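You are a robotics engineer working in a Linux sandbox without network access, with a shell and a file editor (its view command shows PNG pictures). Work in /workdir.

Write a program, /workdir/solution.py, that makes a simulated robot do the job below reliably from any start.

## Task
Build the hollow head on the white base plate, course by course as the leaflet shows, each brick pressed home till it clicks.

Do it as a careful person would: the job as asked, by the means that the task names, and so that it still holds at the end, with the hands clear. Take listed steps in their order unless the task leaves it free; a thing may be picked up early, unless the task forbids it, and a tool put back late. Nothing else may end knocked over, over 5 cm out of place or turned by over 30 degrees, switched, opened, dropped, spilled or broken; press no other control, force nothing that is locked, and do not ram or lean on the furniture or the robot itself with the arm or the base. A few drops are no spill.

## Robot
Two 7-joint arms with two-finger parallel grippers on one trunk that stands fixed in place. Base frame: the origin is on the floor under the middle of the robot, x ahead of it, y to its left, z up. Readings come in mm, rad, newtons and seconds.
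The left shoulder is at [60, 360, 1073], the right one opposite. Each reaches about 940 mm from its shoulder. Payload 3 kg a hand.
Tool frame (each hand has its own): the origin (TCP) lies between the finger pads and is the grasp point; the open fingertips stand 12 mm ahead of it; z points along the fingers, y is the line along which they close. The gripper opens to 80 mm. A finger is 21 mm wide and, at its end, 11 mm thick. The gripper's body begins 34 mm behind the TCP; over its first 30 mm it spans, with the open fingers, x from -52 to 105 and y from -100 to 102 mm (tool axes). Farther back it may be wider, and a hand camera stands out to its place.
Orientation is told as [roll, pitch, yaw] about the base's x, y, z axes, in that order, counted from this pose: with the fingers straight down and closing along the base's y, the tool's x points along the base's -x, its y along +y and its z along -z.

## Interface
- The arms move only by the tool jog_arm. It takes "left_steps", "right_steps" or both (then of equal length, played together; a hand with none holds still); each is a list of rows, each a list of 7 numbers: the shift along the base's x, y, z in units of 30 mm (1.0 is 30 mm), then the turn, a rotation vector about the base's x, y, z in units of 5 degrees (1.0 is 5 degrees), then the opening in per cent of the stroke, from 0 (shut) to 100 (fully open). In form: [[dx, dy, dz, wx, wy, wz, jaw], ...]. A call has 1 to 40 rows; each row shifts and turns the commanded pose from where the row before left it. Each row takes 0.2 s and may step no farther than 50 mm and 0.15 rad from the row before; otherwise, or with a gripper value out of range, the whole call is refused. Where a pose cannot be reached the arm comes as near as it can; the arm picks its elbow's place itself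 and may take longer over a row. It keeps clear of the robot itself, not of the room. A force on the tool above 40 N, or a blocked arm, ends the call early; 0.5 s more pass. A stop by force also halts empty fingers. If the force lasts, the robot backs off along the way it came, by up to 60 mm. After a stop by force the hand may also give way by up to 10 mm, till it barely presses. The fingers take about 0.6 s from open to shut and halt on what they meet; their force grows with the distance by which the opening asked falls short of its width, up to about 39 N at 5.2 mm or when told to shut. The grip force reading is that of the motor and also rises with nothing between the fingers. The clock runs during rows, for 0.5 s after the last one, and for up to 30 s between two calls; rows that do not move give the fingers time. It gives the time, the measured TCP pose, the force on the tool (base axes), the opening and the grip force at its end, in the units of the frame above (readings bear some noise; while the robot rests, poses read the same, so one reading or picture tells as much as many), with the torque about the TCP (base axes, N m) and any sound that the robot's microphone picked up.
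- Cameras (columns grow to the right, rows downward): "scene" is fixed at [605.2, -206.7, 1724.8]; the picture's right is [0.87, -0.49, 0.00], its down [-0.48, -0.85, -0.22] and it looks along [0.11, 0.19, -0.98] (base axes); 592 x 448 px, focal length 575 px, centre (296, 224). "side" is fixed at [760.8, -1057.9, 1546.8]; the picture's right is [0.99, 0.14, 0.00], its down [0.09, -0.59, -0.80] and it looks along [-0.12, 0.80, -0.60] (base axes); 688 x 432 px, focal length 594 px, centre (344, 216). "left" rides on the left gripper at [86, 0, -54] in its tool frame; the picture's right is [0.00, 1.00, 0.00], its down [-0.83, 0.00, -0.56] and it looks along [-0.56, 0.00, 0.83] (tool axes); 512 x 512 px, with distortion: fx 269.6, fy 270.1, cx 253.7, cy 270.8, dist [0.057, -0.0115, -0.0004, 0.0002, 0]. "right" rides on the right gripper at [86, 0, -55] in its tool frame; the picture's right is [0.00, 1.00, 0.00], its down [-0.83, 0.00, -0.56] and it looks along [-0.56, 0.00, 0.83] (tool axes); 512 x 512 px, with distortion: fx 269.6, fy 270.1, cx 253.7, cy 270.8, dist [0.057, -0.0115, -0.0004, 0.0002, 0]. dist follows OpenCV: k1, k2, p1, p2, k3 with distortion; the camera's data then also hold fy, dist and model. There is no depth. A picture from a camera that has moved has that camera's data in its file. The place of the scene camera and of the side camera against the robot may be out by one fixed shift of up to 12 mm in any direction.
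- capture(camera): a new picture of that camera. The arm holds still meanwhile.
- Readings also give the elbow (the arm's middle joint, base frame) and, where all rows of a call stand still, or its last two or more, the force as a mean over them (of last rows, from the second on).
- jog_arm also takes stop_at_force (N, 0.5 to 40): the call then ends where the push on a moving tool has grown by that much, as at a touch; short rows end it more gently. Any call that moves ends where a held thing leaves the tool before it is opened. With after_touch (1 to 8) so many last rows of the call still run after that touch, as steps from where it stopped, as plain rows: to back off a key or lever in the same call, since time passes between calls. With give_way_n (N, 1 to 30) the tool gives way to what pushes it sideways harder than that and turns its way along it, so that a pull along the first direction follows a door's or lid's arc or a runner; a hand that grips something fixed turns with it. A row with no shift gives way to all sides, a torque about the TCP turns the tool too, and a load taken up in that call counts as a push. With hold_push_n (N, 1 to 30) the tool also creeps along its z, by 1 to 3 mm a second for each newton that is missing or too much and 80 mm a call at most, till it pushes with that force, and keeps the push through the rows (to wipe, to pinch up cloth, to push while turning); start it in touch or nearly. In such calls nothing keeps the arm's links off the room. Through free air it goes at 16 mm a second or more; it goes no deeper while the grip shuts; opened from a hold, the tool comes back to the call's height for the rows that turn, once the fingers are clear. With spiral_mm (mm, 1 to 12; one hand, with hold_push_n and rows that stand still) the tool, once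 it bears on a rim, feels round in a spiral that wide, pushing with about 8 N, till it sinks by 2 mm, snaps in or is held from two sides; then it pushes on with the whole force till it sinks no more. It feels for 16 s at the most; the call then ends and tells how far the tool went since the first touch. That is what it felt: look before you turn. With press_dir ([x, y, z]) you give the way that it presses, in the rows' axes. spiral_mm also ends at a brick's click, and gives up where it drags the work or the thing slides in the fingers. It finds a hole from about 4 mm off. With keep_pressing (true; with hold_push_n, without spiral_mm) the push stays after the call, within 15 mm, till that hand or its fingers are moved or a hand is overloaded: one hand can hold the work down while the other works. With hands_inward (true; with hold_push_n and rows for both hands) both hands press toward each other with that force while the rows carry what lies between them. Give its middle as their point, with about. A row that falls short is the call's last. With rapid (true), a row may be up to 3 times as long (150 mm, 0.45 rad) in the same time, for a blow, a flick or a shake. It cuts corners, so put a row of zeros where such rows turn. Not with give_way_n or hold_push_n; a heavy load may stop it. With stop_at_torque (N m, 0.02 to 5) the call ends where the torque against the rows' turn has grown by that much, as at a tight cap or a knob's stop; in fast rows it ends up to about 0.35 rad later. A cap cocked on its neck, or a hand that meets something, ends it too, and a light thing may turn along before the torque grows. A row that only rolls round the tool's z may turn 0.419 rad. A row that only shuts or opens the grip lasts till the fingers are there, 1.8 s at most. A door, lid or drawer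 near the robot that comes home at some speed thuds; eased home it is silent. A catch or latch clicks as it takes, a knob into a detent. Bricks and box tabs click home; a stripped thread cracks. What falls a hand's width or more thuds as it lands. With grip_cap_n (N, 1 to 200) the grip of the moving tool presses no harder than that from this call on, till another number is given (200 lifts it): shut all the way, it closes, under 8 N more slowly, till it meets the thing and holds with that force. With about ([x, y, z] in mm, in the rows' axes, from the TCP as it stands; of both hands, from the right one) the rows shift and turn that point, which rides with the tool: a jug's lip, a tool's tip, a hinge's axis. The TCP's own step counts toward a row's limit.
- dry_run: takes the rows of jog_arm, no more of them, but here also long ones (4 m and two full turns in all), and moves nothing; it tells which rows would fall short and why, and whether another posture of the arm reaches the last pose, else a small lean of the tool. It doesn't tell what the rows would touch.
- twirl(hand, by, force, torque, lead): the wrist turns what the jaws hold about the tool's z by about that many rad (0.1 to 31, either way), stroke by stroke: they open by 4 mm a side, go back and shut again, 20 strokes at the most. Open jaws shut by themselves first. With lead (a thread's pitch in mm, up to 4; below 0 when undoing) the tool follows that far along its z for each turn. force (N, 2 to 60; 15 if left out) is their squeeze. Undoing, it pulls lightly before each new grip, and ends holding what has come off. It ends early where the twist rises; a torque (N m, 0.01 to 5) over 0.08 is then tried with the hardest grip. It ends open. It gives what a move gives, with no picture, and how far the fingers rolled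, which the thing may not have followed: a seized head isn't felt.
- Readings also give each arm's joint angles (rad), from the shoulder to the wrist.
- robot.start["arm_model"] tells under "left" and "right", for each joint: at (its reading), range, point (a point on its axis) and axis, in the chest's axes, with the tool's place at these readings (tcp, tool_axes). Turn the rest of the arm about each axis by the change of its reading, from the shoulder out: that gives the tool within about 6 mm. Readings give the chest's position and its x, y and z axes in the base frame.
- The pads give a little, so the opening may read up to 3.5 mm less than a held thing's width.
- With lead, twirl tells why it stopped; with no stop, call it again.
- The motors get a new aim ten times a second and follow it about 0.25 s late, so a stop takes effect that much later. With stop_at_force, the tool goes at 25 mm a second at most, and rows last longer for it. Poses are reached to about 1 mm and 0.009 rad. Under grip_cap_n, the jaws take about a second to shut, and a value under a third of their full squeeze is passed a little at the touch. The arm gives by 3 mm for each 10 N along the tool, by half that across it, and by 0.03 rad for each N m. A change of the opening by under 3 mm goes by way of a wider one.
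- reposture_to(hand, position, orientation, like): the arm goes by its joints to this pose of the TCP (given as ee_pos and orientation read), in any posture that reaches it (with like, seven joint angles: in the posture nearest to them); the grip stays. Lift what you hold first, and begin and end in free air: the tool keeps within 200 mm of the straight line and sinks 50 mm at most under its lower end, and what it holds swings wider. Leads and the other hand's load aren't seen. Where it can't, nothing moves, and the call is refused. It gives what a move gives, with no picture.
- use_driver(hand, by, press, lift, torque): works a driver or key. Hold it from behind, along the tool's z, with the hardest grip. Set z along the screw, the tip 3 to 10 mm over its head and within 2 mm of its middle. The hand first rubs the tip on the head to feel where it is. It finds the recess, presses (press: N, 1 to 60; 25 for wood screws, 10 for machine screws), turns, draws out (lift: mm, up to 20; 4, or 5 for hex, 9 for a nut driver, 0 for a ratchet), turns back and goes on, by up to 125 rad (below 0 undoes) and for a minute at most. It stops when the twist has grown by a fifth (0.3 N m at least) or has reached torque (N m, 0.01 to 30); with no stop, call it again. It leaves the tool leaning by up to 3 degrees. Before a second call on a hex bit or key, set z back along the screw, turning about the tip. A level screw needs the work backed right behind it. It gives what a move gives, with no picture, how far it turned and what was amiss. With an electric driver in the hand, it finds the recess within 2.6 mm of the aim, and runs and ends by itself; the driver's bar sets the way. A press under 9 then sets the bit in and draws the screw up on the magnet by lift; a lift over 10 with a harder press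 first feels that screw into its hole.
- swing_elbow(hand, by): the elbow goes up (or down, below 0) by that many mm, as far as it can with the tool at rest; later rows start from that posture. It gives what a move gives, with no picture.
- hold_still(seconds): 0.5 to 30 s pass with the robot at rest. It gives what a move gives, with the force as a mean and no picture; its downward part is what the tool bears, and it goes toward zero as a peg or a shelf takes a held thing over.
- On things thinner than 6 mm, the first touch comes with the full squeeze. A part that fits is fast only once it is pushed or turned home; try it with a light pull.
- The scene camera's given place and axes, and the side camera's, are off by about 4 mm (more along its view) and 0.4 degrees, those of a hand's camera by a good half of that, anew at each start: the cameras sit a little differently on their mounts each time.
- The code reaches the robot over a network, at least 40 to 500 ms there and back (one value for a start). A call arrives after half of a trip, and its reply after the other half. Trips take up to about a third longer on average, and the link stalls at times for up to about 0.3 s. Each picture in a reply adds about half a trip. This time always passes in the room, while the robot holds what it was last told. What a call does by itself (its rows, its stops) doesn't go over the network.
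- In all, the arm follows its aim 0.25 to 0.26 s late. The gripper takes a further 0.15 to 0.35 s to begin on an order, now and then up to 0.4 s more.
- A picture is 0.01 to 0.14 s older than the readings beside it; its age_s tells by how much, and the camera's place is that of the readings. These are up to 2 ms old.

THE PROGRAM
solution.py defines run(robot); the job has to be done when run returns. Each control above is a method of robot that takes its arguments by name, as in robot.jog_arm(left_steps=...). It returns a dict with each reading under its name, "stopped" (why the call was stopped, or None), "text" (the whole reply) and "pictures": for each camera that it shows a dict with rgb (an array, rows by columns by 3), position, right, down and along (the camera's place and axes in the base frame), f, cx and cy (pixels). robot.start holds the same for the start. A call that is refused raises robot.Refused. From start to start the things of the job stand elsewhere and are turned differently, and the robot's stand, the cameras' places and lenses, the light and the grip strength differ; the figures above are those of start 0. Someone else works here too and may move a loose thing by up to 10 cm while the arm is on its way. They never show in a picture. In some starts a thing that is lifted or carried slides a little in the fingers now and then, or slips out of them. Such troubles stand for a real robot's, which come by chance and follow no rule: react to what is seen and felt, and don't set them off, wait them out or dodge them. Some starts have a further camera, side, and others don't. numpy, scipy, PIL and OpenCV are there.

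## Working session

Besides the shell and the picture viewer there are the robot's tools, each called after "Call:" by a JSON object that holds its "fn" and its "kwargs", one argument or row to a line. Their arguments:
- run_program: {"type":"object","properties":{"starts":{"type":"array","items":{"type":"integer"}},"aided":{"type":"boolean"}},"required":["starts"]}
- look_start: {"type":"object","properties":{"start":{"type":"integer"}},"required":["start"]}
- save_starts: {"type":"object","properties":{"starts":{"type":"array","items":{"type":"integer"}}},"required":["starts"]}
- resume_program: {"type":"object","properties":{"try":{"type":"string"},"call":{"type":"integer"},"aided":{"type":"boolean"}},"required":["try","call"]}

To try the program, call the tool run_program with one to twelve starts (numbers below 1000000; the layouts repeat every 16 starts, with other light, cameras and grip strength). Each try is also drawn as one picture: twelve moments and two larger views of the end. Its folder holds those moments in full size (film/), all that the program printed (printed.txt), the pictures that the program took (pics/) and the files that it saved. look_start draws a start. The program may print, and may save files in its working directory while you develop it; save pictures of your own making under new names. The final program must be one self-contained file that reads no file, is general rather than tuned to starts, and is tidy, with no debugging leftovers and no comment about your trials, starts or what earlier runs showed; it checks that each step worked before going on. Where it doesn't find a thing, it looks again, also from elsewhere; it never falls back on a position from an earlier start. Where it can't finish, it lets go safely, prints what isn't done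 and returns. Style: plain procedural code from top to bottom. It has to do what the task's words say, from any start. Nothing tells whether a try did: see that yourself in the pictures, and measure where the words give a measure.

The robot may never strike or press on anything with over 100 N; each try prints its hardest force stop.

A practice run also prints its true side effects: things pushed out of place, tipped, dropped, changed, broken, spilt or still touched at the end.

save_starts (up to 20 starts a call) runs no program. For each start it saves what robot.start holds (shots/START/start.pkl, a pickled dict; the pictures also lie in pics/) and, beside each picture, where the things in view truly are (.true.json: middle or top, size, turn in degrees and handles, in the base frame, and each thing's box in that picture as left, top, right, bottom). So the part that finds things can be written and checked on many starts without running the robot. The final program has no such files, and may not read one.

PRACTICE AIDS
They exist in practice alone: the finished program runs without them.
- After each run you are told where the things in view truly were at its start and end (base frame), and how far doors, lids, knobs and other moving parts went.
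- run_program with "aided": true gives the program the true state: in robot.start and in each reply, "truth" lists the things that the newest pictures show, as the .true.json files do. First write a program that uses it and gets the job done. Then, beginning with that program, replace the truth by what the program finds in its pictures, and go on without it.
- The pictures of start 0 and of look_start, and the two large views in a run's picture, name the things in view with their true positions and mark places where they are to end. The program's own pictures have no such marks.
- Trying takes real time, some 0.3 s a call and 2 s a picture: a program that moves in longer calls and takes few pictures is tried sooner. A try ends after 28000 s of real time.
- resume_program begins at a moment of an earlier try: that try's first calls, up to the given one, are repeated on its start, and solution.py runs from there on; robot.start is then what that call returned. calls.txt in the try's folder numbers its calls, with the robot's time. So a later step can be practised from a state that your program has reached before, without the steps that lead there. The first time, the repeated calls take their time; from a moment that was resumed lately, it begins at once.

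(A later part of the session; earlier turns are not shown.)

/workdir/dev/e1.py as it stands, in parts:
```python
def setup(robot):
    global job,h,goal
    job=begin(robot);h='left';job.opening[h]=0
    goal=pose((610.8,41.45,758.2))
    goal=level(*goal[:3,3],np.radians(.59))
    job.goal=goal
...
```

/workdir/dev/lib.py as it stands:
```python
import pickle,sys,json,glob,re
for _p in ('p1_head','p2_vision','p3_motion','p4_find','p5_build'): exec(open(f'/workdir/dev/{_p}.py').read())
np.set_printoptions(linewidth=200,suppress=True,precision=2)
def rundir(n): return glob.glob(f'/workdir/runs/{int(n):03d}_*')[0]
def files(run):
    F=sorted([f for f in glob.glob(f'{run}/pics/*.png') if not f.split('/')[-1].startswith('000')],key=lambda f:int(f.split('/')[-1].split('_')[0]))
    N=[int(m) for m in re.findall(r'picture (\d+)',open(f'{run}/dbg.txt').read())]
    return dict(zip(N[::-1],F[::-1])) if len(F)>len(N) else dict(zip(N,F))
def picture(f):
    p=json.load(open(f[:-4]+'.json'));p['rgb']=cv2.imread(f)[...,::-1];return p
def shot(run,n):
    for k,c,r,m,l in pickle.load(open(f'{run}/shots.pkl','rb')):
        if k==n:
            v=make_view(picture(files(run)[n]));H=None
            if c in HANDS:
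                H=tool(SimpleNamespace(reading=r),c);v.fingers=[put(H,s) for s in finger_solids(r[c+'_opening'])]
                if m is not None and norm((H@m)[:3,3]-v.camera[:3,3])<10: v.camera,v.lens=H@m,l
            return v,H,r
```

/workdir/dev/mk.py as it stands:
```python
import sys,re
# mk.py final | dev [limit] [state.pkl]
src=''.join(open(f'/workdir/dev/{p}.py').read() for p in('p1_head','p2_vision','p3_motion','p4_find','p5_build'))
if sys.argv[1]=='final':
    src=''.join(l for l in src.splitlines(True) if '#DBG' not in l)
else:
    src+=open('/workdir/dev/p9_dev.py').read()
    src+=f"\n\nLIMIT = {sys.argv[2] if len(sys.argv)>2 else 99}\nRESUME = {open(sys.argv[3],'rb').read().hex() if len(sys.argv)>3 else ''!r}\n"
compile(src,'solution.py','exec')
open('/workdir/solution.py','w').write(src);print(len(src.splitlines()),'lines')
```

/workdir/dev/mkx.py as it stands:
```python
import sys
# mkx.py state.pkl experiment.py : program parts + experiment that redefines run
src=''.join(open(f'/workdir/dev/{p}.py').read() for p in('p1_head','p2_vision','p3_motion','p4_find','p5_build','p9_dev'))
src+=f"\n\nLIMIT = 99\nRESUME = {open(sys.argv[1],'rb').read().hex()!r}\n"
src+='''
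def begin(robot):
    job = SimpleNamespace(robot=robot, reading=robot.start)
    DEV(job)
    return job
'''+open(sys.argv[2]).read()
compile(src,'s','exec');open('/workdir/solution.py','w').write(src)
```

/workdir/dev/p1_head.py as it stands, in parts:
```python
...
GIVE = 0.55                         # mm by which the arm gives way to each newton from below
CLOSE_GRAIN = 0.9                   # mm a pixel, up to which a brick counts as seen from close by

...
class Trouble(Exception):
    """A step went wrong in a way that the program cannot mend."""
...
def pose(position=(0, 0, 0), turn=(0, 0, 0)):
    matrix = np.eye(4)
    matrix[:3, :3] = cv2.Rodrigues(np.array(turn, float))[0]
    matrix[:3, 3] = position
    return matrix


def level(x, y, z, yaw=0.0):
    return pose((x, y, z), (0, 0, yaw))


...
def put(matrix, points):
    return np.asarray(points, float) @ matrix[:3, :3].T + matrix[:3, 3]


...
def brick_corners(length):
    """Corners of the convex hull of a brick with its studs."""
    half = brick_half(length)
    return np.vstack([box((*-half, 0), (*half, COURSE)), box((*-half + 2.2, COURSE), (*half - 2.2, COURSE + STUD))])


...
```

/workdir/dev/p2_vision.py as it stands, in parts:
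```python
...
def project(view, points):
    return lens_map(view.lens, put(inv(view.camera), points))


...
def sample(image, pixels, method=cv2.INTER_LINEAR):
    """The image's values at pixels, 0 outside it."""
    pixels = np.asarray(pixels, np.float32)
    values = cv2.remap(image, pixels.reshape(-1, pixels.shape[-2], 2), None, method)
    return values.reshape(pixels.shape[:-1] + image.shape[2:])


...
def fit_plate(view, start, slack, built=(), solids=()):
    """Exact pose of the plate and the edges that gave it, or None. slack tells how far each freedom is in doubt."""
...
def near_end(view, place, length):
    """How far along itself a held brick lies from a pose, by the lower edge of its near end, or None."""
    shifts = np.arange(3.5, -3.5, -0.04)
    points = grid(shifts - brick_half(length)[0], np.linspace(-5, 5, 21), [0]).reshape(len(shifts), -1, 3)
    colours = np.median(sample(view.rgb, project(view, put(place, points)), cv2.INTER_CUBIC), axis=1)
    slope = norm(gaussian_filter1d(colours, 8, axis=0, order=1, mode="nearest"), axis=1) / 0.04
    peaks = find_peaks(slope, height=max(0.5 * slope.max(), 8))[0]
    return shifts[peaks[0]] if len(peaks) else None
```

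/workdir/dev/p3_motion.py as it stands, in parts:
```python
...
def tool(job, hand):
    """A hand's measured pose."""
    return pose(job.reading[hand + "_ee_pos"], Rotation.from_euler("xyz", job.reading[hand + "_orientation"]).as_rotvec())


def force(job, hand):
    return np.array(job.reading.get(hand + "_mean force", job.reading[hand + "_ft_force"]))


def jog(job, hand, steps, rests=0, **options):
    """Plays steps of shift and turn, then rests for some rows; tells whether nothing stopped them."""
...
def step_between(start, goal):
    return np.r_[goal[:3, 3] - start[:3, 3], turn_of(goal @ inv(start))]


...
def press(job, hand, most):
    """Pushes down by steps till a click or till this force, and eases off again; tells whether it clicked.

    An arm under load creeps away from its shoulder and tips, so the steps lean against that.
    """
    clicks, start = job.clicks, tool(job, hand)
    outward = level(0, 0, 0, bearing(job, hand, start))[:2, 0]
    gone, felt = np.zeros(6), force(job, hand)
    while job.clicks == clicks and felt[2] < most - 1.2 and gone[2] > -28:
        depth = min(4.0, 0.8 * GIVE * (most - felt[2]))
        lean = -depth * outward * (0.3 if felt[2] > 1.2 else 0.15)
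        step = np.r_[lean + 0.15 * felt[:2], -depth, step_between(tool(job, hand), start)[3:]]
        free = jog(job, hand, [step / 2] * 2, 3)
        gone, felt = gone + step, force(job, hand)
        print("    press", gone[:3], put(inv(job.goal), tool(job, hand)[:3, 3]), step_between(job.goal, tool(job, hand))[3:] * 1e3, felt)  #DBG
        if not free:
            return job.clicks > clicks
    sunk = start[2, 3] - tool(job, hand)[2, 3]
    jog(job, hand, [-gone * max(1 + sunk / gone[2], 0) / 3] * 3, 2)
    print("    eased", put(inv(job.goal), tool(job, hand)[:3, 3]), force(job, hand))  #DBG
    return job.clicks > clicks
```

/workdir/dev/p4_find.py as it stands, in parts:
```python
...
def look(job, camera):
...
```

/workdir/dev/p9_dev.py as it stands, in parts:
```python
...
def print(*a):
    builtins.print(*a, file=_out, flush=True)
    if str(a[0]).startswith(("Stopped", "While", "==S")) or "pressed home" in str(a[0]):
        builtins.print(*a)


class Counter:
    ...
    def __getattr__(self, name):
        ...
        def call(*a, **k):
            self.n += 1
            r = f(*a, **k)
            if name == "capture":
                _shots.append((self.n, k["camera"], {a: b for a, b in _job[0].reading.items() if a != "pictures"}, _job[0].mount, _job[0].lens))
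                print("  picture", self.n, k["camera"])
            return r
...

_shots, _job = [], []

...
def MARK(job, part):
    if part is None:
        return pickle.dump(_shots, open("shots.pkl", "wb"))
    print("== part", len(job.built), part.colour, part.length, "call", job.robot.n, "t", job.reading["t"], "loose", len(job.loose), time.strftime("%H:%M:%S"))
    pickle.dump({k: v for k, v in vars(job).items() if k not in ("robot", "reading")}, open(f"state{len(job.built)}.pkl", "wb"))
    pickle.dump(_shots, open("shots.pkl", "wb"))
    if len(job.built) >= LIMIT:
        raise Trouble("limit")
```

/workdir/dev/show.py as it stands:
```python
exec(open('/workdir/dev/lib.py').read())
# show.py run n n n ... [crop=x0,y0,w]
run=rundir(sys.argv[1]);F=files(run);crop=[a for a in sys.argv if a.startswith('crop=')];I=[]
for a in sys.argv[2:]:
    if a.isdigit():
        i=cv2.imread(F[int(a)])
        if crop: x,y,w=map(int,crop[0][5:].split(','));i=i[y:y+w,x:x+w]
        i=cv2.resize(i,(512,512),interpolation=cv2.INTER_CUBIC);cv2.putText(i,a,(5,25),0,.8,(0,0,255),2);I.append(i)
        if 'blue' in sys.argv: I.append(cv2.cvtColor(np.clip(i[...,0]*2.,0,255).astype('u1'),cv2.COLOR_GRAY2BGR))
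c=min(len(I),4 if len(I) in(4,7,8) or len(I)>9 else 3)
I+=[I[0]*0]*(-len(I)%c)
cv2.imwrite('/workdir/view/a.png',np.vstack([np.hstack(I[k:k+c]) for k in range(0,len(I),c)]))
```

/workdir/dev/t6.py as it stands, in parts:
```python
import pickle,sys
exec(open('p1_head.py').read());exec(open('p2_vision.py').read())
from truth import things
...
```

View /workdir/view/a.png

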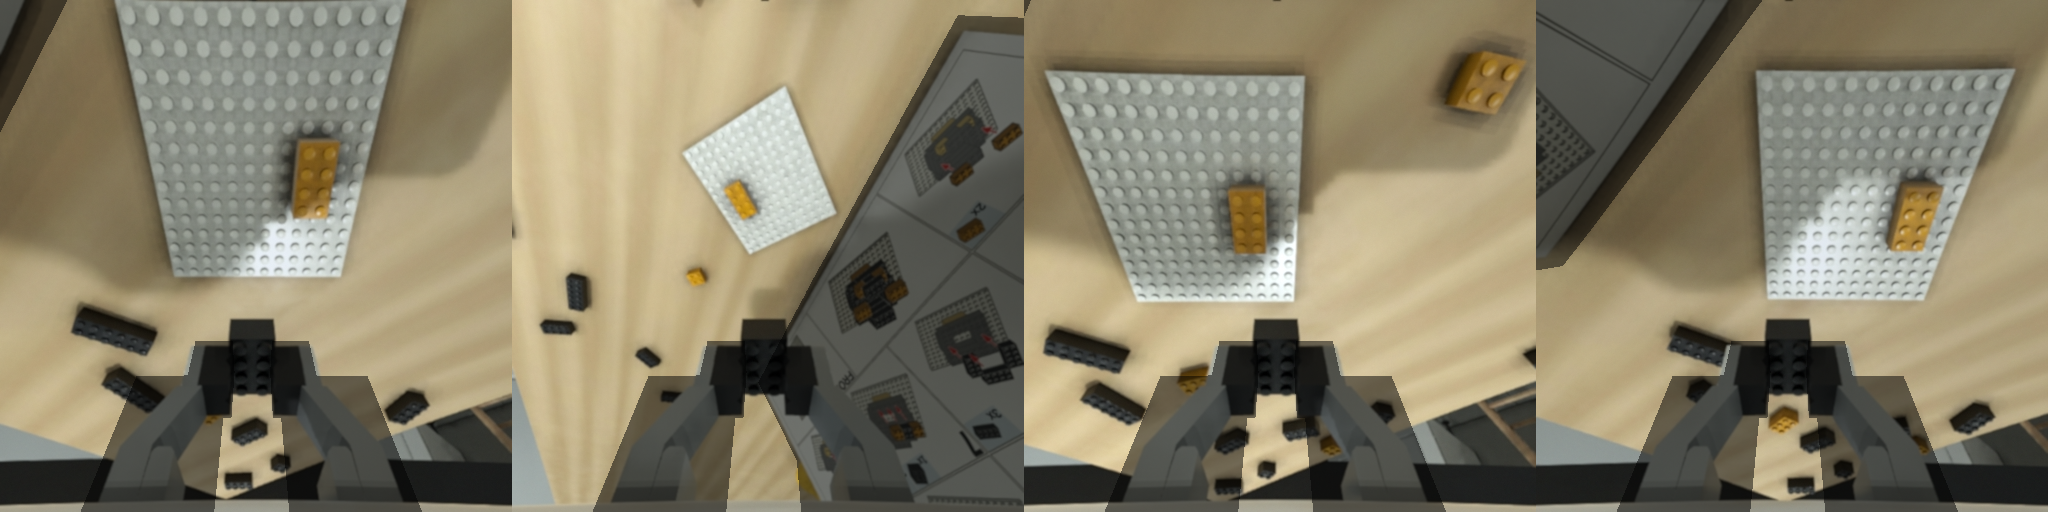

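```bash
cd /workdir/dev; python3 - <<'EOF'
s=open('p3_motion.py').read()
s=s.replace('''    sunk = start[2, 3] - tool(job, hand)[2, 3]
    jog(job, hand, [-gone * max(1 + sunk / gone[2], 0) / 3] * 3, 2)
''','''    back = gone * (start[2, 3] - tool(job, hand)[2, 3] + gone[2] - GIVE * first[2]) / min(gone[2], -1)
    jog(job, hand, [-back / 3] * 3, 3)
    if force(job, hand)[2] > 1.5:
        jog(job, hand, [np.array([0, 0, GIVE * force(job, hand)[2], 0, 0, 0])], 2)
''')
s=s.replace('''    gone, felt = np.zeros(6), force(job, hand)
''','''    gone = np.zeros(6)
    first = felt = force(job, hand)
''')
open('p3_motion.py','w').write(s)
s=open('p9_dev.py').read()
s=s.replace('''            self.n += 1
''','''            self.n += 1
            if self.n - _last[0] > 130:
                _last[0] = self.n
                raise Trouble("dev: too many calls for one part")
''').replace("_shots, _job = [], []","_shots, _job, _last = [], [], [0]").replace('''    print("== part"''','''    _last[0] = job.robot.n
    print("== part"''')
open('p9_dev.py','w').write(s)
EOF
python3 mk.py dev 8 ../runs/017_start6/state1.pkl; head -3 ../runs/017*/calls.txt; tail -1 ../runs/017*/calls.txt
```

```text
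1178 lines
1 3.0 s jog_arm
2 5.6 s jog_arm
3 5.7 s capture
277 618.8 s jog_arm
```

Call:
{"fn": "resume_program", "kwargs": {
  "try": "017_start6",
  "call": 70
}}

```text
start 6: the program ran to its end; ended at 493 s after 241 calls; force stops 0; side effects: brickhead is still touched; picture: runs/018_start6/film.png
truly, at the start (base frame, mm): white base plate middle [552.0, -12.0, 742.0], turned 1.0 degrees; black two-by-four brick middle [647.0, -246.0, 746.0], turned 56.0 degrees; yellow two-by-four brick middle [385.0, 182.0, 746.0], turned 166.0 degrees; black two-by-four brick middle [745.0, -191.0, 746.0], turned -1.0 degrees; black two-by-four brick middle [837.0, -224.0, 746.0], turned -129.0 degrees; black two-by-six brick middle [511.0, 155.0, 746.0], turned -119.0 degrees; black two-by-six brick middle [619.0, -182.0, 746.0], turned -47.0 degrees; black two-by-six brick middle [445.0, 158.0, 746.0], turned 33.0 degrees; black two-by-six brick middle [517.0, -171.0, 746.0], turned -44.0 degrees; black two-by-four brick middle [665.0, -121.0, 746.0], turned 16.0 degrees; black two-by-four brick middle [403.0, 3.0, 746.0], turned 112.0 degrees; black two-by-four brick middle [424.0, -62.0, 746.0], turned -20.0 degrees; yellow two-by-two brick middle [372.0, -29.0, 746.0], turned -41.0 degrees; black two-by-two brick middle [316.0, 36.0, 746.0], turned 154.0 degrees; yellow two-by-two brick middle [664.0, -50.0, 746.0], turned -11.0 degrees; black two-by-four brick middle [380.0, 68.0, 746.0], turned -49.0 degrees
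truly, at the end (base frame, mm): white base plate middle [611.0, 63.0, 742.0], turned 0.0 degrees; black two-by-four brick middle [647.0, -246.0, 746.0], turned 56.0 degrees; yellow two-by-four brick middle [613.0, 37.0, 750.0], turned 178.0 degrees; black two-by-four brick middle [745.0, -191.0, 746.0], turned -1.0 degrees; black two-by-four brick middle [837.0, -224.0, 746.0], turned -129.0 degrees; black two-by-six brick middle [602.0, -44.0, 746.0], turned 173.0 degrees; black two-by-six brick middle [619.0, -182.0, 746.0], turned -47.0 degrees; black two-by-six brick middle [600.0, -41.0, 757.0], turned -87.0 degrees; black two-by-six brick middle [517.0, -171.0, 746.0], turned -44.0 degrees; black two-by-four brick middle [611.0, 87.0, 749.0], turned 180.0 degrees; black two-by-four brick middle [587.0, 63.0, 749.0], turned 90.0 degrees; black two-by-four brick middle [635.0, 63.0, 749.0], turned -90.0 degrees; yellow two-by-two brick middle [372.0, -29.0, 746.0], turned -41.0 degrees; black two-by-two brick middle [316.0, 36.0, 746.0], turned 154.0 degrees; yellow two-by-two brick middle [664.0, -50.0, 746.0], turned -11.0 degrees; black two-by-four brick middle [380.0, 68.0, 746.0], turned -49.0 degrees
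Stopped: dev: too many calls for one part.
While clearing away: no place was found to put a brick down.
4 of 18 bricks are pressed home.
```

```bash
cd /workdir; grep -v "picture\|   plate \[\|Not done\|settled" runs/018*/dbg.txt | cut -c1-150
```

```text
== part 1 black 4 call 0 t 124.2 loose 17 11:55:39
  seen black 4 [ 665.11 -121.27] 15.8 0.81 opening 34.0
  gripped 14.9 37.4 [ -0.35   0.55 -15.9 ]
  plate [610.51  66.14] 0.55 end 0.37999999999999723
    off [-1.25 -1.75  1.21] [-3.12  6.94 -1.43] [-1.11  0.34  4.43] [610.54  66.02]
    off [0.48 0.12 1.36] [-1.69  6.    1.55] [ 0.13 -0.24  0.22] [610.68  66.54]
    press [-0.52  0.23 -4.  ] [0.4  0.56 1.59] [ 0.01 -2.    3.54] [-0.21  1.95  8.15]
    press [-1.63  1.05 -8.  ] [0.4  0.66 1.49] [5.   0.03 3.54] [-0.58  2.14 16.11]
   ! None click
    press [ -2.79   1.9  -12.  ] [0.4  0.46 0.19] [-2.   -0.01  3.54] [ 1.33  0.4  20.96]
    eased [0.9  0.86 0.29] [0.01 0.24 0.38]
== part 2 black 4 call 21 t 159.8 loose 16 11:56:28
  seen black 4 [402.65   2.78] 111.8 0.55 opening 34.0
  gripped 14.7 36.8 [  0.29   0.57 -15.3 ]
  plate [609.98  65.81] 0.42 end 0.41999999999999726
    off [-0.43 -1.38  1.56] [ 0.94 -3.54 -3.68] [0.52 0.68 2.1 ] [609.57  65.11]
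    off [-0.08 -0.07  1.59] [-5.54  0.65  6.14] [-0.08  0.3   2.58] [609.79  65.14]
    off [ 0.21 -0.72  1.63] [-2.43 -2.96  3.  ] [-0.92  0.76  4.61] [609.98  65.04]
    off [-0.32  0.17  1.62] [-2.66 -2.98  5.35] [-0.08  0.03  3.14] [610.29  65.24]
    off [-0.44 -0.17  1.67] [2.73 2.9  5.81] [0.02 0.4  3.93] [610.35  64.22]
    off [-0.02  0.04  1.61] [-0.1  -0.5   1.04] [-0.36  0.62  3.28] [610.88  63.8 ]
    off [-0.64 -0.51  1.61] [0.2  0.17 1.45] [-0.19 -0.83  2.4 ] [611.    63.99]
    off [-0.42 -1.21  1.64] [1.61 1.07 2.27] [ 0.18 -0.38  0.59] [610.51  64.6 ]
    off [ 0.42 -0.02  1.24] [1.59 0.02 3.48] [-0.99  0.65  4.19] [610.52  64.32]
    press [-1.2   0.68 -4.  ] [0.44 0.05 1.54] [ 1.   -0.    3.47] [-1.95  1.42 10.36]
    press [-2.53  1.48 -8.  ] [ 0.34 -0.06  1.44] [-2.01 -3.    3.47] [-0.34  0.15 17.15]
    press [ -3.63   2.09 -12.  ] [0.34 0.04 1.24] [-4.    2.01  2.47] [ 0.54 -1.12 24.16]
   ! None click
    press [ -4.6    2.51 -16.  ] [ 0.44 -0.05 -0.16] [-2.    2.    2.47] [-1.16  0.31 29.38]
    eased [ 0.54 -0.05 -0.16] [0.05 0.   0.8 ]
== part 3 black 4 call 56 t 213.8 loose 15 11:58:02
  seen black 4 [422.95 -61.51] 159.8 0.83 opening 34.0
  gripped 14.5 37.2 [ -0.08  -0.64 -15.9 ]
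  plate [610.68  64.38] -0.24 end 1.0199999999999978
    off [-0.39  1.64  1.5 ] [-1.01  1.01 -5.76] [0.06 0.09 2.1 ] [610.42  64.52]
    off [-0.56  0.85  1.68] [-0.45  1.49  2.45] [-0.18  0.16  2.13] [610.62  64.31]
    off [0.16 0.62 1.64] [-0.01  1.13  0.01] [-0.27  0.15  2.91] [609.95  64.27]
    off [-0.08  0.12  1.63] [-1.14  1.17 -0.22] [-0.53  0.51  2.19] [609.65  64.23]
    off [-0.3  -0.09  1.64] [-1.15  0.96 -0.62] [-0.35 -0.01  2.61] [609.76  64.06]
    off [0.59 0.49 1.62] [ 0.23  1.52 -0.85] [0.12 0.72 2.74] [609.98  64.28]
    off [-0.56  0.46  1.64] [-0.18  1.63 -0.95] [-0.16  0.46  2.18] [608.31  64.03]
    off [-0.7   0.28  1.63] [-1.56  0.3  -0.72] [-0.98  0.75  3.78] [608.8   63.66]
    off [-0.8   0.07  1.59] [-0.88  1.1  -0.22] [-0.27 -0.04  2.  ] [609.   63.6]
    off [0.64 0.82 1.6 ] [ 0.29  1.76 -0.14] [-0.11 -0.03  2.81] [609.03  63.68]
    off [-0.83  0.44  1.68] [ 0.59 -7.23  0.1 ] [ 0.05 -0.16  2.58] [609.29  63.45]
    off [-0.06 -0.02  1.65] [ 0.25 -6.68 -1.49] [-0.17  0.29  2.35] [608.61  63.35]
    off [-0.41 -0.22  1.7 ] [ 5.49  0.23 -2.57] [0.42 0.06 2.37] [608.5   63.27]
    off [0.79 1.07 1.64] [ 1.11  6.08 -4.2 ] [-0.78  0.47  2.26] [607.21  63.76]
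    off [0.3  0.06 1.27] [-5.23 -1.9   1.29] [0.35 0.76 2.65] [607.35  63.59]
    press [-1.01  0.67 -4.  ] [0.22 0.12 1.39] [-5.  -3.  -0.7] [-2.72 -0.21  9.81]
    press [-2.49  1.19 -8.  ] [0.21 0.02 1.29] [-7.   -7.   -0.67] [-2.69  1.72 17.2 ]
    press [ -3.96   1.99 -12.  ] [ 0.31 -0.28  0.09] [ -4.97 -10.01   4.34] [-0.33  0.31 21.61]
   ! None click
    press [ -5.07   2.59 -16.  ] [ 0.21 -0.18 -0.01] [-7.98 -7.02  3.33] [ 1.44 -1.3  27.7 ]
    eased [-0.09  0.73  0.1 ] [-0.18 -0.16  0.94]
== part 4 black 6 call 103 t 284.5 loose 14 12:00:25
  seen black 6 [510.71 154.8 ] 60.0 1.29 opening 34.0
  gripped 14.5 37.0 [ -5.94   0.05 -15.29]
  plate [607.78  63.4 ] 0.09 end 0.6999999999999975
   short [ 1.63  2.65 -1.1   0.   -0.    0.01] : 80.0
right_grip_force: 0.0
right_joint angles: [-0.979, -0.885, 0.443, 2.651, 0.346, 1.34, -0.771]
right_elbow: [-19.5, -176.3, 1330.8]
left joints allow a turn about the tool's z of: [4.712, -2.094]
chest position: [0.1, 0.1, 1072.9]
chest axes: [[1.0, 0.0, 0.0], [0.0, 1.0, 0.0], [0.0, 0.0, 1.0]]
    off [-1.64 -1.58  2.78] [1.74 0.18 4.13] [-1.36  0.88  6.38] [608.24  63.03]
    off [0.57 0.63 1.68] [ 0.1  -0.06  4.26] [-1.    0.85  4.09] [607.6   63.38]
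    off [-0.17  0.28  1.65] [ 0.94 -0.5   5.03] [0.33 0.56 2.5 ] [607.64  63.32]
    off [-0.79  0.3   1.68] [ 0.46  0.12 -4.48] [-0.45 -0.04  2.82] [607.85  62.97]
    off [ 0.15 -0.18  1.67] [-0.24 -0.67 -4.1 ] [ 0.57 -0.2   3.22] [607.62  63.26]
    off [1.13 0.43 1.68] [1.03 0.6  4.52] [0.05 0.   1.33] [607.77  63.12]
    off [-0.19 -0.94  1.61] [ 1.49 -0.88  4.88] [ 0.63 -0.19  2.93] [606.98  63.19]
    off [0.19 0.04 1.66] [ 1.61  0.67 -4.24] [-0.05  0.25  2.58] [607.14  63.15]
    off [-0.08  0.19  1.68] [ 1.37  0.84 -4.11] [0.21 0.01 1.63] [607.21  63.1 ]
    off [ 0.65 -0.34  1.67] [2.22 0.57 4.65] [-0.7   0.27  2.45] [607.29  63.08]
    off [-0.33  0.3   1.66] [ 1.09  1.02 -4.67] [-0.23  0.06  2.34] [607.45  62.99]
    off [ 1.09 -0.62  1.66] [ 0.4  -0.55  5.06] [0.6  0.55 3.73] [606.49  63.15]
    off [-0.01  0.02  1.65] [0.86 1.11 4.31] [-0.86  0.42  3.69] [606.62  63.34]
    off [-0.06  0.24  1.66] [ 1.09  0.56 -4.03] [ 0.3  -0.09  1.95] [606.74  63.25]
    off [0.08 0.21 1.63] [ 1.11  0.53 -4.32] [-0.67  0.44  3.48] [606.9   63.18]
    off [-0.    0.25  1.65] [-4.38 -7.3   4.09] [-0.45  0.15  2.7 ] [607.01  63.12]
    off [-0.35  0.67  1.65] [ 1.19  0.4  -4.46] [-0.14  0.07  2.15] [606.92  63.15]
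  plate [606.8   62.82] -0.06 end 0.059999999999996945
    off [-2.69 -1.38  1.59] [ 3.05 -0.5   3.81] [-0.7   0.56  3.83] [607.34  62.58]
    off [ 0.44 -0.2   1.74] [ 2.62 -0.2  -5.55] [-0.61  0.56  3.69] [608.01  62.39]
    off [-1.11 -0.43  1.74] [2.4  0.98 2.46] [-0.31 -0.72  2.59] [608.75  62.89]
    off [-1.15 -0.14  1.75] [3.05 0.18 2.29] [0.27 0.33 2.04] [609.68  62.25]
    off [-0.15  0.57  1.77] [ 2.46  0.59 -5.62] [-0.89  0.27  4.22] [609.    62.27]
    off [-0.12  0.58  1.74] [2.81 0.63 2.98] [-0.25 -0.01  2.38] [609.17  62.12]
    off [-0.19 -0.63  1.73] [3.11 0.6  3.17] [ 0.39 -0.13  1.69] [609.25  62.33]
    off [0.03 0.28 1.76] [-8.57 -2.25 -5.47] [-0.34  0.42  2.73] [608.93  62.44]
    off [ 0.08 -0.79  1.72] [-0.75 -1.61  0.44] [ 0.11 -0.79  2.19] [609.41  62.77]
    off [ 1.12 -0.19  1.74] [-1.39 -1.73 -0.5 ] [-1.01  0.56  4.09] [609.55  62.58]
    off [-0.78 -0.75  1.71] [-0.46 -1.94  0.46] [0.48 0.72 2.18] [608.98  63.17]
    off [-0.11  1.1   1.81] [4.8  3.66 0.14] [-0.33  0.07  2.47] [610.01  62.65]
    off [-1.36 -0.66  1.75] [-2.51 -2.91 -0.72] [ 0.61 -0.16  3.56] [610.35  62.39]
    off [ 0.23 -0.31  1.69] [-0.72 -1.47 -0.42] [0.23 0.1  2.69] [610.62  62.68]
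    off [-1.18  0.53  1.78] [4.69 3.34 0.28] [-0.11  0.22  2.75] [610.48  62.72]
    off [-0.57 -0.16  1.74] [-1.67 -2.28  0.19] [-1.1   0.47  4.12] [610.78  62.48]
    off [0.28 0.37 1.7 ] [-0.79 -2.04  1.61] [0.52 0.33 1.81] [609.87  62.03]
  put down at [599.81 -42.86 740.  ]
   not there
  seen black 6 [444.82 157.73] 33.0 0.87 opening 34.0
  gripped 14.4 37.2 [ -5.78  -0.73 -15.58]
   short [ 2.66 -2.75  0.4   0.01 -0.   -0.  ] g: 80.0
right_grip_force: 0.2
right_joint angles: [-0.977, -0.883, 0.442, 2.651, 0.344, 1.34, -0.77]
right_elbow: [-20.2, -177.3, 1330.2]
left joints allow a turn about the tool's z of: [4.712, -2.094]
chest position: [0.2, 0.1, 1072.9]
chest axes: [[1.0, 0.0, 0.0], [0.0, 1.0, 0.0], [0.0, 0.0, 1.0]]
  plate [609.79  62.25] -0.15 end 0.5399999999999974
    off [-0.77 -2.6   2.88] [ 9.35 -4.95  5.62] [-0.18  0.47  7.95] [609.93  61.96]
    off [-0.08 -0.45  1.76] [ 3.28 -0.79 -3.59] [-0.28  0.22  3.04] [610.22  62.07]
    off [-0.55 -0.    1.76] [ 3.45 -0.24 -3.31] [ 0.28 -0.16  1.85] [610.1   61.81]
    off [-0.44  0.43  1.91] [-3.44  4.63  5.07] [-0.45  0.    2.27] [610.46  61.92]
    off [0.01 0.34 1.8 ] [ 3.29 -0.03 -3.94] [ 0.63 -0.52  2.24] [609.97  62.18]
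    off [ 0.84 -0.33  1.73] [-1.13 -4.25  4.95] [-0.91  0.75  3.75] [609.84  62.21]
    off [-0.74 -0.58  1.77] [ 3.84 -0.03 -3.22] [-0.52  0.51  3.68] [610.14  61.98]
    off [0.05 0.13 1.73] [-4.52 -2.23  1.78] [ 0.37 -0.22  3.48] [610.11  62.24]
    off [0.25 0.04 1.74] [-3.06 -1.02  2.6 ] [-0.92  0.18  3.11] [610.17  62.22]
    off [ 0.44 -1.23  1.82] [1.87 4.86 1.69] [-0.06 -0.14  2.64] [610.49  62.58]
    off [-0.58  0.72  1.77] [1.89 4.15 2.76] [1.   0.44 2.45] [609.92  62.42]
    off [1.13 0.68 1.73] [-4.33 -1.02  1.9 ] [ 0.87 -0.24  2.8 ] [609.79  62.49]
    off [-0.45 -0.19  1.72] [ 0.85 -3.12 -3.97] [-0.71  0.85  4.34] [609.68  62.47]
    off [ 0.38 -0.8   1.72] [ 1.29 -2.89 -3.88] [-0.06 -0.01  0.96] [609.97  62.18]
    off [-0.51 -0.26  1.7 ] [-0.1  -3.26 -4.72] [-0.82 -0.15  3.85] [610.47  62.72]
    off [-0.66  0.24  1.77] [1.17 3.17 1.1 ] [0.41 0.15 1.6 ] [610.91  62.51]
Stopped: dev: too many calls for one part.
  put down at [599.81 -42.86 740.  ]
   ! stopped in row 12 (left hand): the force on the tool changed by as much as was asked; the commanded pose now lies on the row's line, as far along
   short [ 0.67  0.61 -9.54  0.   -0.   -0.  ] 
  put down at [599.81 -42.86 740.  ]
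   ! stopped in row 12 (left hand): the force on the tool changed by as much as was asked; the commanded pose now lies on the row's line, as far along
   short [-0.53 -0.57 -9.64 -0.   -0.   -0.  ] 
  put down at [599.81 -42.86 740.  ]
   ! stopped in row 12 (left hand): the force on the tool changed by as much as was asked; the commanded pose now lies on the row's line, as far along
   short [ 0.26  0.04 -9.64  0.   -0.    0.01] 
  put down at [599.81 -42.86 740.  ]
   ! stopped in row 12 (left hand): the force on the tool changed by as much as was asked; the commanded pose now lies on the row's line, as far along
   short [-0.29 -0.62 -9.54  0.    0.    0.  ] 
While clearing away: no place was found to put a brick down.
4 of 18 bricks are pressed home.
```

```bash
cd /workdir/dev; cat e0.py - > e1.py <<'EOF'
def run(robot):
    setup(robot);cmd=np.zeros(6);P=job.plate.copy();D=[]
    job.robot=job.robot._r
    X,Y,Z,A,B_,C=np.eye(6)
    steps=[5*Z,0*Z,0*Z]+[.25*X]*8+[-.25*X]*8+[2*Z,-2*Z,3*Z,-3*Z,-2*Z,2*Z]+[.003*A]*6+[-.003*A]*6+[.003*B_]*6+[-.003*B_]*6+[.003*C]*6+[-.003*C]*6
    for d in(1,2,3,5,10): steps+=[d*X,-d*X,d*Z,-d*Z]
    for s in steps:
        jog(job,h,[s],1);cmd+=s
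        v=look(job,h);T=tool(job,h);B=T@pose((.24,0,-15.1))
        e=fit_plate(v,job.plate,np.array([5,5,5,.02,.02,.05]),[],[put(B,brick_corners(4))])
        true=P@inv(e.pose)@T
        f=lambda T:step_between(goal,T)*K
        print('cmd',cmd*K,'read',f(T),'seen',f(true));D.append((cmd.copy(),T,true,job.reading[h+'_joint angles']))
    pickle.dump((goal,D),open('d.pkl','wb'))
EOF
python3 mkx.py ../runs/008_start6/state0.pkl e1.py
```

```text
(no output)
```

Call:
{"fn": "resume_program", "kwargs": {
  "try": "008_start6",
  "call": 93
}}

```text
start 6: the program ran to its end; ended at 262 s after 162 calls; force stops 0; side effects: brickhead is still touched; picture: runs/019_start6/film.png
truly, at the start (base frame, mm): white base plate middle [552.0, -12.0, 742.0], turned 1.0 degrees; black two-by-four brick middle [647.0, -246.0, 746.0], turned 56.0 degrees; yellow two-by-four brick middle [385.0, 182.0, 746.0], turned 166.0 degrees; black two-by-four brick middle [745.0, -191.0, 746.0], turned -1.0 degrees; black two-by-four brick middle [837.0, -224.0, 746.0], turned -129.0 degrees; black two-by-six brick middle [511.0, 155.0, 746.0], turned -119.0 degrees; black two-by-six brick middle [619.0, -182.0, 746.0], turned -47.0 degrees; black two-by-six brick middle [445.0, 158.0, 746.0], turned 33.0 degrees; black two-by-six brick middle [517.0, -171.0, 746.0], turned -44.0 degrees; black two-by-four brick middle [665.0, -121.0, 746.0], turned 16.0 degrees; black two-by-four brick middle [403.0, 3.0, 746.0], turned 112.0 degrees; black two-by-four brick middle [424.0, -62.0, 746.0], turned -20.0 degrees; yellow two-by-two brick middle [372.0, -29.0, 746.0], turned -41.0 degrees; black two-by-two brick middle [316.0, 36.0, 746.0], turned 154.0 degrees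; yellow two-by-two brick middle [664.0, -50.0, 746.0], turned -11.0 degrees; black two-by-four brick middle [380.0, 68.0, 746.0], turned -49.0 degrees
truly, at the end (base frame, mm): white base plate middle [611.0, 66.0, 742.0], turned 1.0 degrees; black two-by-four brick middle [647.0, -246.0, 746.0], turned 56.0 degrees; yellow two-by-four brick middle [610.0, 42.0, 757.0], turned -179.0 degrees; black two-by-four brick middle [745.0, -191.0, 746.0], turned -1.0 degrees; black two-by-four brick middle [837.0, -224.0, 746.0], turned -129.0 degrees; black two-by-six brick middle [619.0, -182.0, 746.0], turned -47.0 degrees; black two-by-six brick middle [445.0, 158.0, 746.0], turned 33.0 degrees; black two-by-six brick middle [517.0, -171.0, 746.0], turned -44.0 degrees; black two-by-four brick middle [665.0, -121.0, 746.0], turned 16.0 degrees; black two-by-four brick middle [403.0, 3.0, 746.0], turned 112.0 degrees; black two-by-four brick middle [424.0, -62.0, 746.0], turned -20.0 degrees; yellow two-by-two brick middle [372.0, -29.0, 746.0], turned -41.0 degrees; black two-by-two brick middle [316.0, 36.0, 746.0], turned 154.0 degrees; yellow two-by-two brick middle [664.0, -50.0, 746.0], turned -11.0 degrees; black two-by-four brick middle [380.0, 68.0, 746.0], turned -49.0 degrees; black two-by-four brick middle [272.0, 80.0, 746.0], turned 94.0 degrees
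```

```bash
cd /workdir/dev; cat > u4.py <<'EOF'
exec(open('/workdir/dev/lib.py').read())
goal,D=pickle.load(open(rundir(sys.argv[1])+'/d.pkl','rb'))
R=level(0,0,0,np.radians(-35.6))[:3,:3];K=np.array([1,1,1,1e3,1e3,1e3])
def r(s): return ' '.join('%6.2f'%x for x in s[:3]@R)+' |'+' '.join('%5.1f'%x for x in s[3:]@R*1e3)
for c,T,t,q in D: print(r(c),'  ||',r(step_between(D[0][2],t)))
EOF
python3 u4.py 19
```

```text
  0.00   0.00   5.00 |  0.0   0.0   0.0   ||   0.00   0.00   0.00 |  0.0   0.0  -0.0
  0.00   0.00   5.00 |  0.0   0.0   0.0   ||   0.09   0.02   0.02 |  0.2   0.1   0.1
  0.00   0.00   5.00 |  0.0   0.0   0.0   ||   0.09   0.02   0.02 |  0.2   0.1   0.1
  0.20   0.15   5.00 |  0.0   0.0   0.0   ||   0.08   0.01   0.03 |  0.1  -0.0   0.0
  0.41   0.29   5.00 |  0.0   0.0   0.0   ||   0.09   0.03   0.03 |  0.1  -0.1   0.1
  0.61   0.44   5.00 |  0.0   0.0   0.0   ||   0.09   0.02   0.03 |  0.1   0.1   0.1
  0.81   0.58   5.00 |  0.0   0.0   0.0   ||   1.06   0.01   0.02 |  0.1  -0.5  -0.1
  1.02   0.73   5.00 |  0.0   0.0   0.0   ||   1.07   0.02   0.04 |  0.0  -0.4  -0.2
  1.22   0.87   5.00 |  0.0   0.0   0.0   ||   1.05   0.03   0.03 |  0.1  -0.4  -0.2
  1.42   1.02   5.00 |  0.0   0.0   0.0   ||   1.05   0.02   0.03 |  0.1  -0.3  -0.1
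  1.63   1.16   5.00 |  0.0   0.0   0.0   ||   1.05   1.03   0.02 |  0.0  -0.5  -0.2
  1.42   1.02   5.00 |  0.0   0.0   0.0   ||   1.05   1.02   0.03 | -0.0  -0.4  -0.1
  1.22   0.87   5.00 |  0.0   0.0   0.0   ||   0.99   1.02   1.05 | -0.1  -0.3  -0.1
  1.02   0.73   5.00 |  0.0   0.0   0.0   ||   0.33   0.68   0.87 | -0.2  -0.6  -0.3
  0.81   0.58   5.00 |  0.0   0.0   0.0   ||   0.30   0.64   0.82 | -0.2  -0.5  -0.2
  0.61   0.44   5.00 |  0.0   0.0   0.0   ||   0.29   0.64   0.82 | -0.2  -0.5  -0.2
  0.41   0.29   5.00 |  0.0   0.0   0.0   ||   0.29   0.64   0.82 | -0.2  -0.6  -0.2
  0.20   0.15   5.00 |  0.0   0.0   0.0   ||   0.30   0.64   0.82 | -0.2  -0.6  -0.2
  0.00   0.00   5.00 |  0.0   0.0   0.0   ||   0.29   0.63   0.82 | -0.2  -0.5  -0.3
  0.00   0.00   7.00 |  0.0   0.0   0.0   ||   0.27  -0.36   1.82 | -0.3  -0.5  -0.2
  0.00   0.00   5.00 |  0.0   0.0   0.0   ||   0.30  -0.35  -0.27 |  0.3  -0.4  -0.1
  0.00   0.00   8.00 |  0.0   0.0   0.0   ||   0.15  -0.35   2.20 | -0.2  -0.6  -0.3
  0.00   0.00   5.00 |  0.0   0.0   0.0   ||   0.24  -0.33   0.15 |  0.3  -0.2   0.0
  0.00   0.00   3.00 |  0.0   0.0   0.0   ||   0.95  -0.25  -2.21 | -0.1  -0.7  -0.2
  0.00   0.00   5.00 |  0.0   0.0   0.0   ||   0.96  -0.24  -0.25 |  0.2  -0.1  -0.0
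  0.00   0.00   5.00 |  2.4   1.7   0.0   ||   1.01  -0.23  -0.20 |  0.2  -0.1   0.0
  0.00   0.00   5.00 |  4.9   3.5   0.0   ||   1.01  -0.23  -0.21 |  0.3  -0.0   0.0
  0.00   0.00   5.00 |  7.3   5.2   0.0   ||   0.07  -0.27  -0.17 | -0.0   8.2  -0.2
  0.00   0.00   5.00 |  9.8   7.0   0.0   ||   0.05   0.76  -0.18 | -0.4   8.2  -0.5
  0.00   0.00   5.00 | 12.2   8.7   0.0   ||   0.03   0.64  -0.24 |  8.8   8.3  -0.1
  0.00   0.00   5.00 | 14.6  10.5   0.0   ||   0.03   0.62  -0.25 |  8.7   8.4  -0.1
  0.00   0.00   5.00 | 12.2   8.7   0.0   ||   0.03   0.61  -0.25 |  8.7   8.4  -0.2
  0.00   0.00   5.00 |  9.8   7.0   0.0   ||   0.04   0.62  -0.25 |  8.8   8.4  -0.0
  0.00   0.00   5.00 |  7.3   5.2   0.0   ||   0.04   0.69  -0.23 |  0.4   8.0   0.1
  0.00   0.00   5.00 |  4.9   3.5   0.0   ||   0.04   0.70  -0.19 |  0.1   8.3  -0.1
  0.00   0.00   5.00 |  2.4   1.7   0.0   ||   0.02   0.71  -0.23 |  0.3   8.3   0.1
  0.00   0.00   5.00 |  0.0   0.0   0.0   ||  -0.06   0.71  -0.23 | -0.0  -0.5  -0.2
  0.00   0.00   5.00 | -1.7   2.4   0.0   ||  -0.02   0.41  -0.19 | -8.6  -0.0  -0.0
  0.00   0.00   5.00 | -3.5   4.9   0.0   ||   0.06   0.42  -0.09 | -8.7   7.9  -0.3
  0.00   0.00   5.00 | -5.2   7.3   0.0   ||   0.05   0.43  -0.10 | -9.6   7.6  -0.7
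  0.00   0.00   5.00 | -7.0   9.8   0.0   ||   1.10   0.39  -0.12 | -8.6   8.3  -0.2
  0.00   0.00   5.00 | -8.7  12.2   0.0   ||   1.08   0.41  -0.10 | -8.8   8.1  -0.2
  0.00   0.00   5.00 |-10.5  14.6   0.0   ||   0.66   0.72   0.04 |-17.6  16.8  -0.1
  0.00   0.00   5.00 | -8.7  12.2   0.0   ||   0.67   0.71   0.06 |-17.5  16.9  -0.2
  0.00   0.00   5.00 | -7.0   9.8   0.0   ||   0.27   0.22  -0.16 |-12.2  11.7   0.2
  0.00   0.00   5.00 | -5.2   7.3   0.0   ||   0.31   0.29  -0.11 |-12.4  11.7   0.2
  0.00   0.00   5.00 | -3.5   4.9   0.0   ||   0.30   0.27  -0.12 |-12.4  11.6   0.3
  0.00   0.00   5.00 | -1.7   2.4   0.0   ||   0.12   1.12  -0.11 | -3.8   2.6  -0.1
  0.00   0.00   5.00 |  0.0   0.0   0.0   ||   0.17   1.13  -0.09 | -3.6   2.7   0.0
  0.00   0.00   5.00 |  0.0   0.0   3.0   ||   0.16   1.13  -0.08 | -3.6   2.6  -0.0
  0.00   0.00   5.00 |  0.0   0.0   6.0   ||   0.17   1.11  -0.08 | -3.9   2.6   8.7
  0.00   0.00   5.00 |  0.0   0.0   9.0   ||   0.18   1.14  -0.09 | -3.9   2.6   8.7
  0.00   0.00   5.00 |  0.0   0.0  12.0   ||   0.17   1.14  -0.08 | -3.8   2.6   8.7
  0.00   0.00   5.00 |  0.0   0.0  15.0   ||   0.19   1.13  -0.09 | -3.8   2.5  17.4
  0.00   0.00   5.00 |  0.0   0.0  18.0   ||   0.17   1.15  -0.10 | -3.8   2.4  17.4
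  0.00   0.00   5.00 |  0.0   0.0  15.0   ||   0.16   0.15  -0.15 | -3.5   2.9  17.7
  0.00   0.00   5.00 |  0.0   0.0  12.0   ||   0.18   0.15  -0.14 | -3.5   2.9  17.7
  0.00   0.00   5.00 |  0.0   0.0   9.0   ||   0.15   0.17  -0.18 | -3.7   3.0   9.1
  0.00   0.00   5.00 |  0.0   0.0   6.0   ||   0.80   0.20  -0.06 | -3.6   2.8   8.9
  0.00   0.00   5.00 |  0.0   0.0   3.0   ||   0.84   0.22  -0.02 | -3.7   2.9   9.0
  0.00   0.00   5.00 |  0.0   0.0   0.0   ||   0.85   0.23  -0.03 | -3.6   3.0   0.2
  0.81   0.58   5.00 |  0.0   0.0   0.0   ||   0.83   1.21  -0.00 | -3.9   2.6   0.1
  0.00   0.00   5.00 |  0.0   0.0   0.0   ||   0.80   0.20  -0.06 | -3.8   2.9   0.2
  0.00   0.00   6.00 |  0.0   0.0   0.0   ||   0.72   0.22   1.33 | -3.7   3.0   0.4
  0.00   0.00   5.00 |  0.0   0.0   0.0   ||   0.78   0.22   0.34 | -3.6   3.0   0.2
  1.63   1.16   5.00 |  0.0   0.0   0.0   ||   1.74   1.23   0.36 | -3.8   2.4   0.1
  0.00   0.00   5.00 |  0.0   0.0   0.0   ||  -0.07  -0.21   0.10 | -3.6   2.9   0.1
  0.00   0.00   7.00 |  0.0   0.0   0.0   ||  -0.03  -0.17   2.17 | -4.1   3.4   0.1
  0.00   0.00   5.00 |  0.0   0.0   0.0   ||   0.02  -0.14   0.10 | -3.7   3.1   0.4
  2.44   1.75   5.00 |  0.0   0.0   0.0   ||   2.74   1.25   0.35 | -3.8   2.7   0.3
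  0.00   0.00   5.00 |  0.0   0.0   0.0   ||   0.32   0.14   0.01 | -3.7   2.9   0.3
  0.00   0.00   8.00 |  0.0   0.0   0.0   ||   0.33   0.15   3.03 | -3.6   3.2   0.4
  0.00   0.00   5.00 |  0.0   0.0   0.0   ||   0.46   0.16   0.59 | -3.7   2.8   0.3
  4.07   2.91   5.00 |  0.0   0.0   0.0   ||   4.21   2.99   0.02 | -3.6   2.9   0.1
  0.00   0.00   5.00 |  0.0   0.0   0.0   ||  -0.27   0.48  -0.20 | -3.6   3.0  -0.0
  0.00   0.00  10.00 |  0.0   0.0   0.0   ||  -0.25   0.51   3.89 | -3.7   2.8   0.1
  0.00   0.00   5.00 |  0.0   0.0   0.0   ||  -0.13   0.52   0.42 | -3.8   2.6   0.1
  8.13   5.82   5.00 |  0.0   0.0   0.0   ||   8.01   6.43   0.25 | -3.8   2.2  -0.1
  0.00   0.00   5.00 |  0.0   0.0   0.0   ||   1.23   0.55   0.17 | -3.7   3.0   0.2
  0.00   0.00  15.00 |  0.0   0.0   0.0   ||   0.31   0.52  10.08 | -3.7   2.6   0.1
  0.00   0.00   5.00 |  0.0   0.0   0.0   ||   0.19   0.47   0.49 | -3.6   3.1   0.3
```

```bash
cd /workdir/dev; grep -B2 " end " ../runs/018*/dbg.txt ../runs/017*/dbg.txt | grep picture | head -20 | cut -d/ -f3-; cat > u5.py <<'EOF'
exec(open('/workdir/dev/lib.py').read())
def pics(run):
    L=open(run+'/dbg.txt').read().split('\n');return [int(L[i-2].split()[1]) for i,l in enumerate(L) if ' end ' in l]
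for r,k,x,z in((18,0,-.94,-15.41),(18,1,.15,-15.16),(18,2,.44,-15.7),(17,0,-.01,-14.58)):
    run=rundir(r);v,H,_=shot(run,pics(run)[k]);rgb=v.rgb;out=[]
    for g in(1,1.5,2.2):
        v.rgb=(255*(rgb/255)**g*(2 if g>1 else 1)).astype('f4');out.append(near_end(v,H@pose((x,0,z)),4))
    print(r,k,np.array(out,float),sample(rgb,project(v,put(H@pose((x,0,z)),[(-13,0,0),(-19,0,0)]))).ravel())
EOF
python3 u5.py
```

```text
018_start6/dbg.txt-  picture 9 left
018_start6/dbg.txt-  picture 29 left
018_start6/dbg.txt-  picture 64 left
018_start6/dbg.txt-  picture 110 left
018_start6/dbg.txt-  picture 149 left
018_start6/dbg.txt-  picture 199 left
017_start6/dbg.txt-  picture 7 left
18 0 [0.46 0.34 0.18] [ 39.12  39.56  36.12 192.87 179.74 145.71]
18 1 [0.38 0.26 0.14] [ 39.23  38.24  35.12 182.94 168.94 131.94]
18 2 [0.38 0.22 0.1 ] [ 37.38  37.45  33.82 189.53 174.12 136.12]
17 0 [ 0.1  -0.1  -0.14] [155.05 112.05  38.11 121.21 108.25  80.3 ]
```

```bash
cd /workdir/dev; sed -i 's/for g in(1,1.5,2.2)/for g in(2.2,2.6,3,3.5)/' u5.py; python3 u5.py; python3 - <<'EOF'
s=open('p2_vision.py').read()
s=s.replace('''    colours = np.median(sample(view.rgb, project(view, put(place, points)), cv2.INTER_CUBIC), axis=1)
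    slope = norm(gaussian_filter1d(colours, 8, axis=0, order=1, mode="nearest"), axis=1) / 0.04
    peaks = find_peaks(slope, height=max(0.5 * slope.max(), 8))[0]
''','''    colours = np.median(sample(view.rgb, project(view, put(place, points)), cv2.INTER_CUBIC), axis=1)
    light = (colours.clip(0) / colours.max()) ** GAMMA
    slope = norm(gaussian_filter1d(light, 8, axis=0, order=1, mode="nearest"), axis=1) / 0.04
    peaks = find_peaks(slope, height=max(0.5 * slope.max(), 0.15))[0]
''')
open('p2_vision.py','w').write(s)
s=open('p1_head.py').read()
s=s.replace("CLOSE_GRAIN =","GAMMA = 2.6                         # undoes the cameras' tone curve, under which blur shifts an edge\nCLOSE_GRAIN =")
open('p1_head.py','w').write(s)
EOF
grep -n "not there" -B6 ../runs/018*/dbg.txt | head -20
```

```text
18 0 [0.18 0.14 0.06 0.02] [ 39.12  39.56  36.12 192.87 179.74 145.71]
18 1 [ 0.14  0.1   0.02 -0.02] [ 39.23  38.24  35.12 182.94 168.94 131.94]
18 2 [ 0.1   0.02 -0.02 -0.06] [ 37.38  37.45  33.82 189.53 174.12 136.12]
17 0 [-0.14 -0.18 -0.18 -0.14] [155.05 112.05  38.11 121.21 108.25  80.3 ]
236-    off [-0.57 -0.16  1.74] [-1.67 -2.28  0.19] [-1.1   0.47  4.12] [610.78  62.48]
237-  picture 185 left
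238-   plate [-0.91 -0.45  0.03] [-4.21  0.04 -1.42] [1.   1.   0.98 0.   0.98] 300 0.22
239-    off [0.28 0.37 1.7 ] [-0.79 -2.04  1.61] [0.52 0.33 1.81] [609.87  62.03]
240-  put down at [599.81 -42.86 740.  ]
241-  picture 192 left
242:   not there
```

```bash
cd /workdir/dev; sed -i 's/^GAMMA = 2.6/GAMMA = 2.8/' p1_head.py; python3 show.py 18 192 105 114 185 110 194
```

```text
(no output)
```

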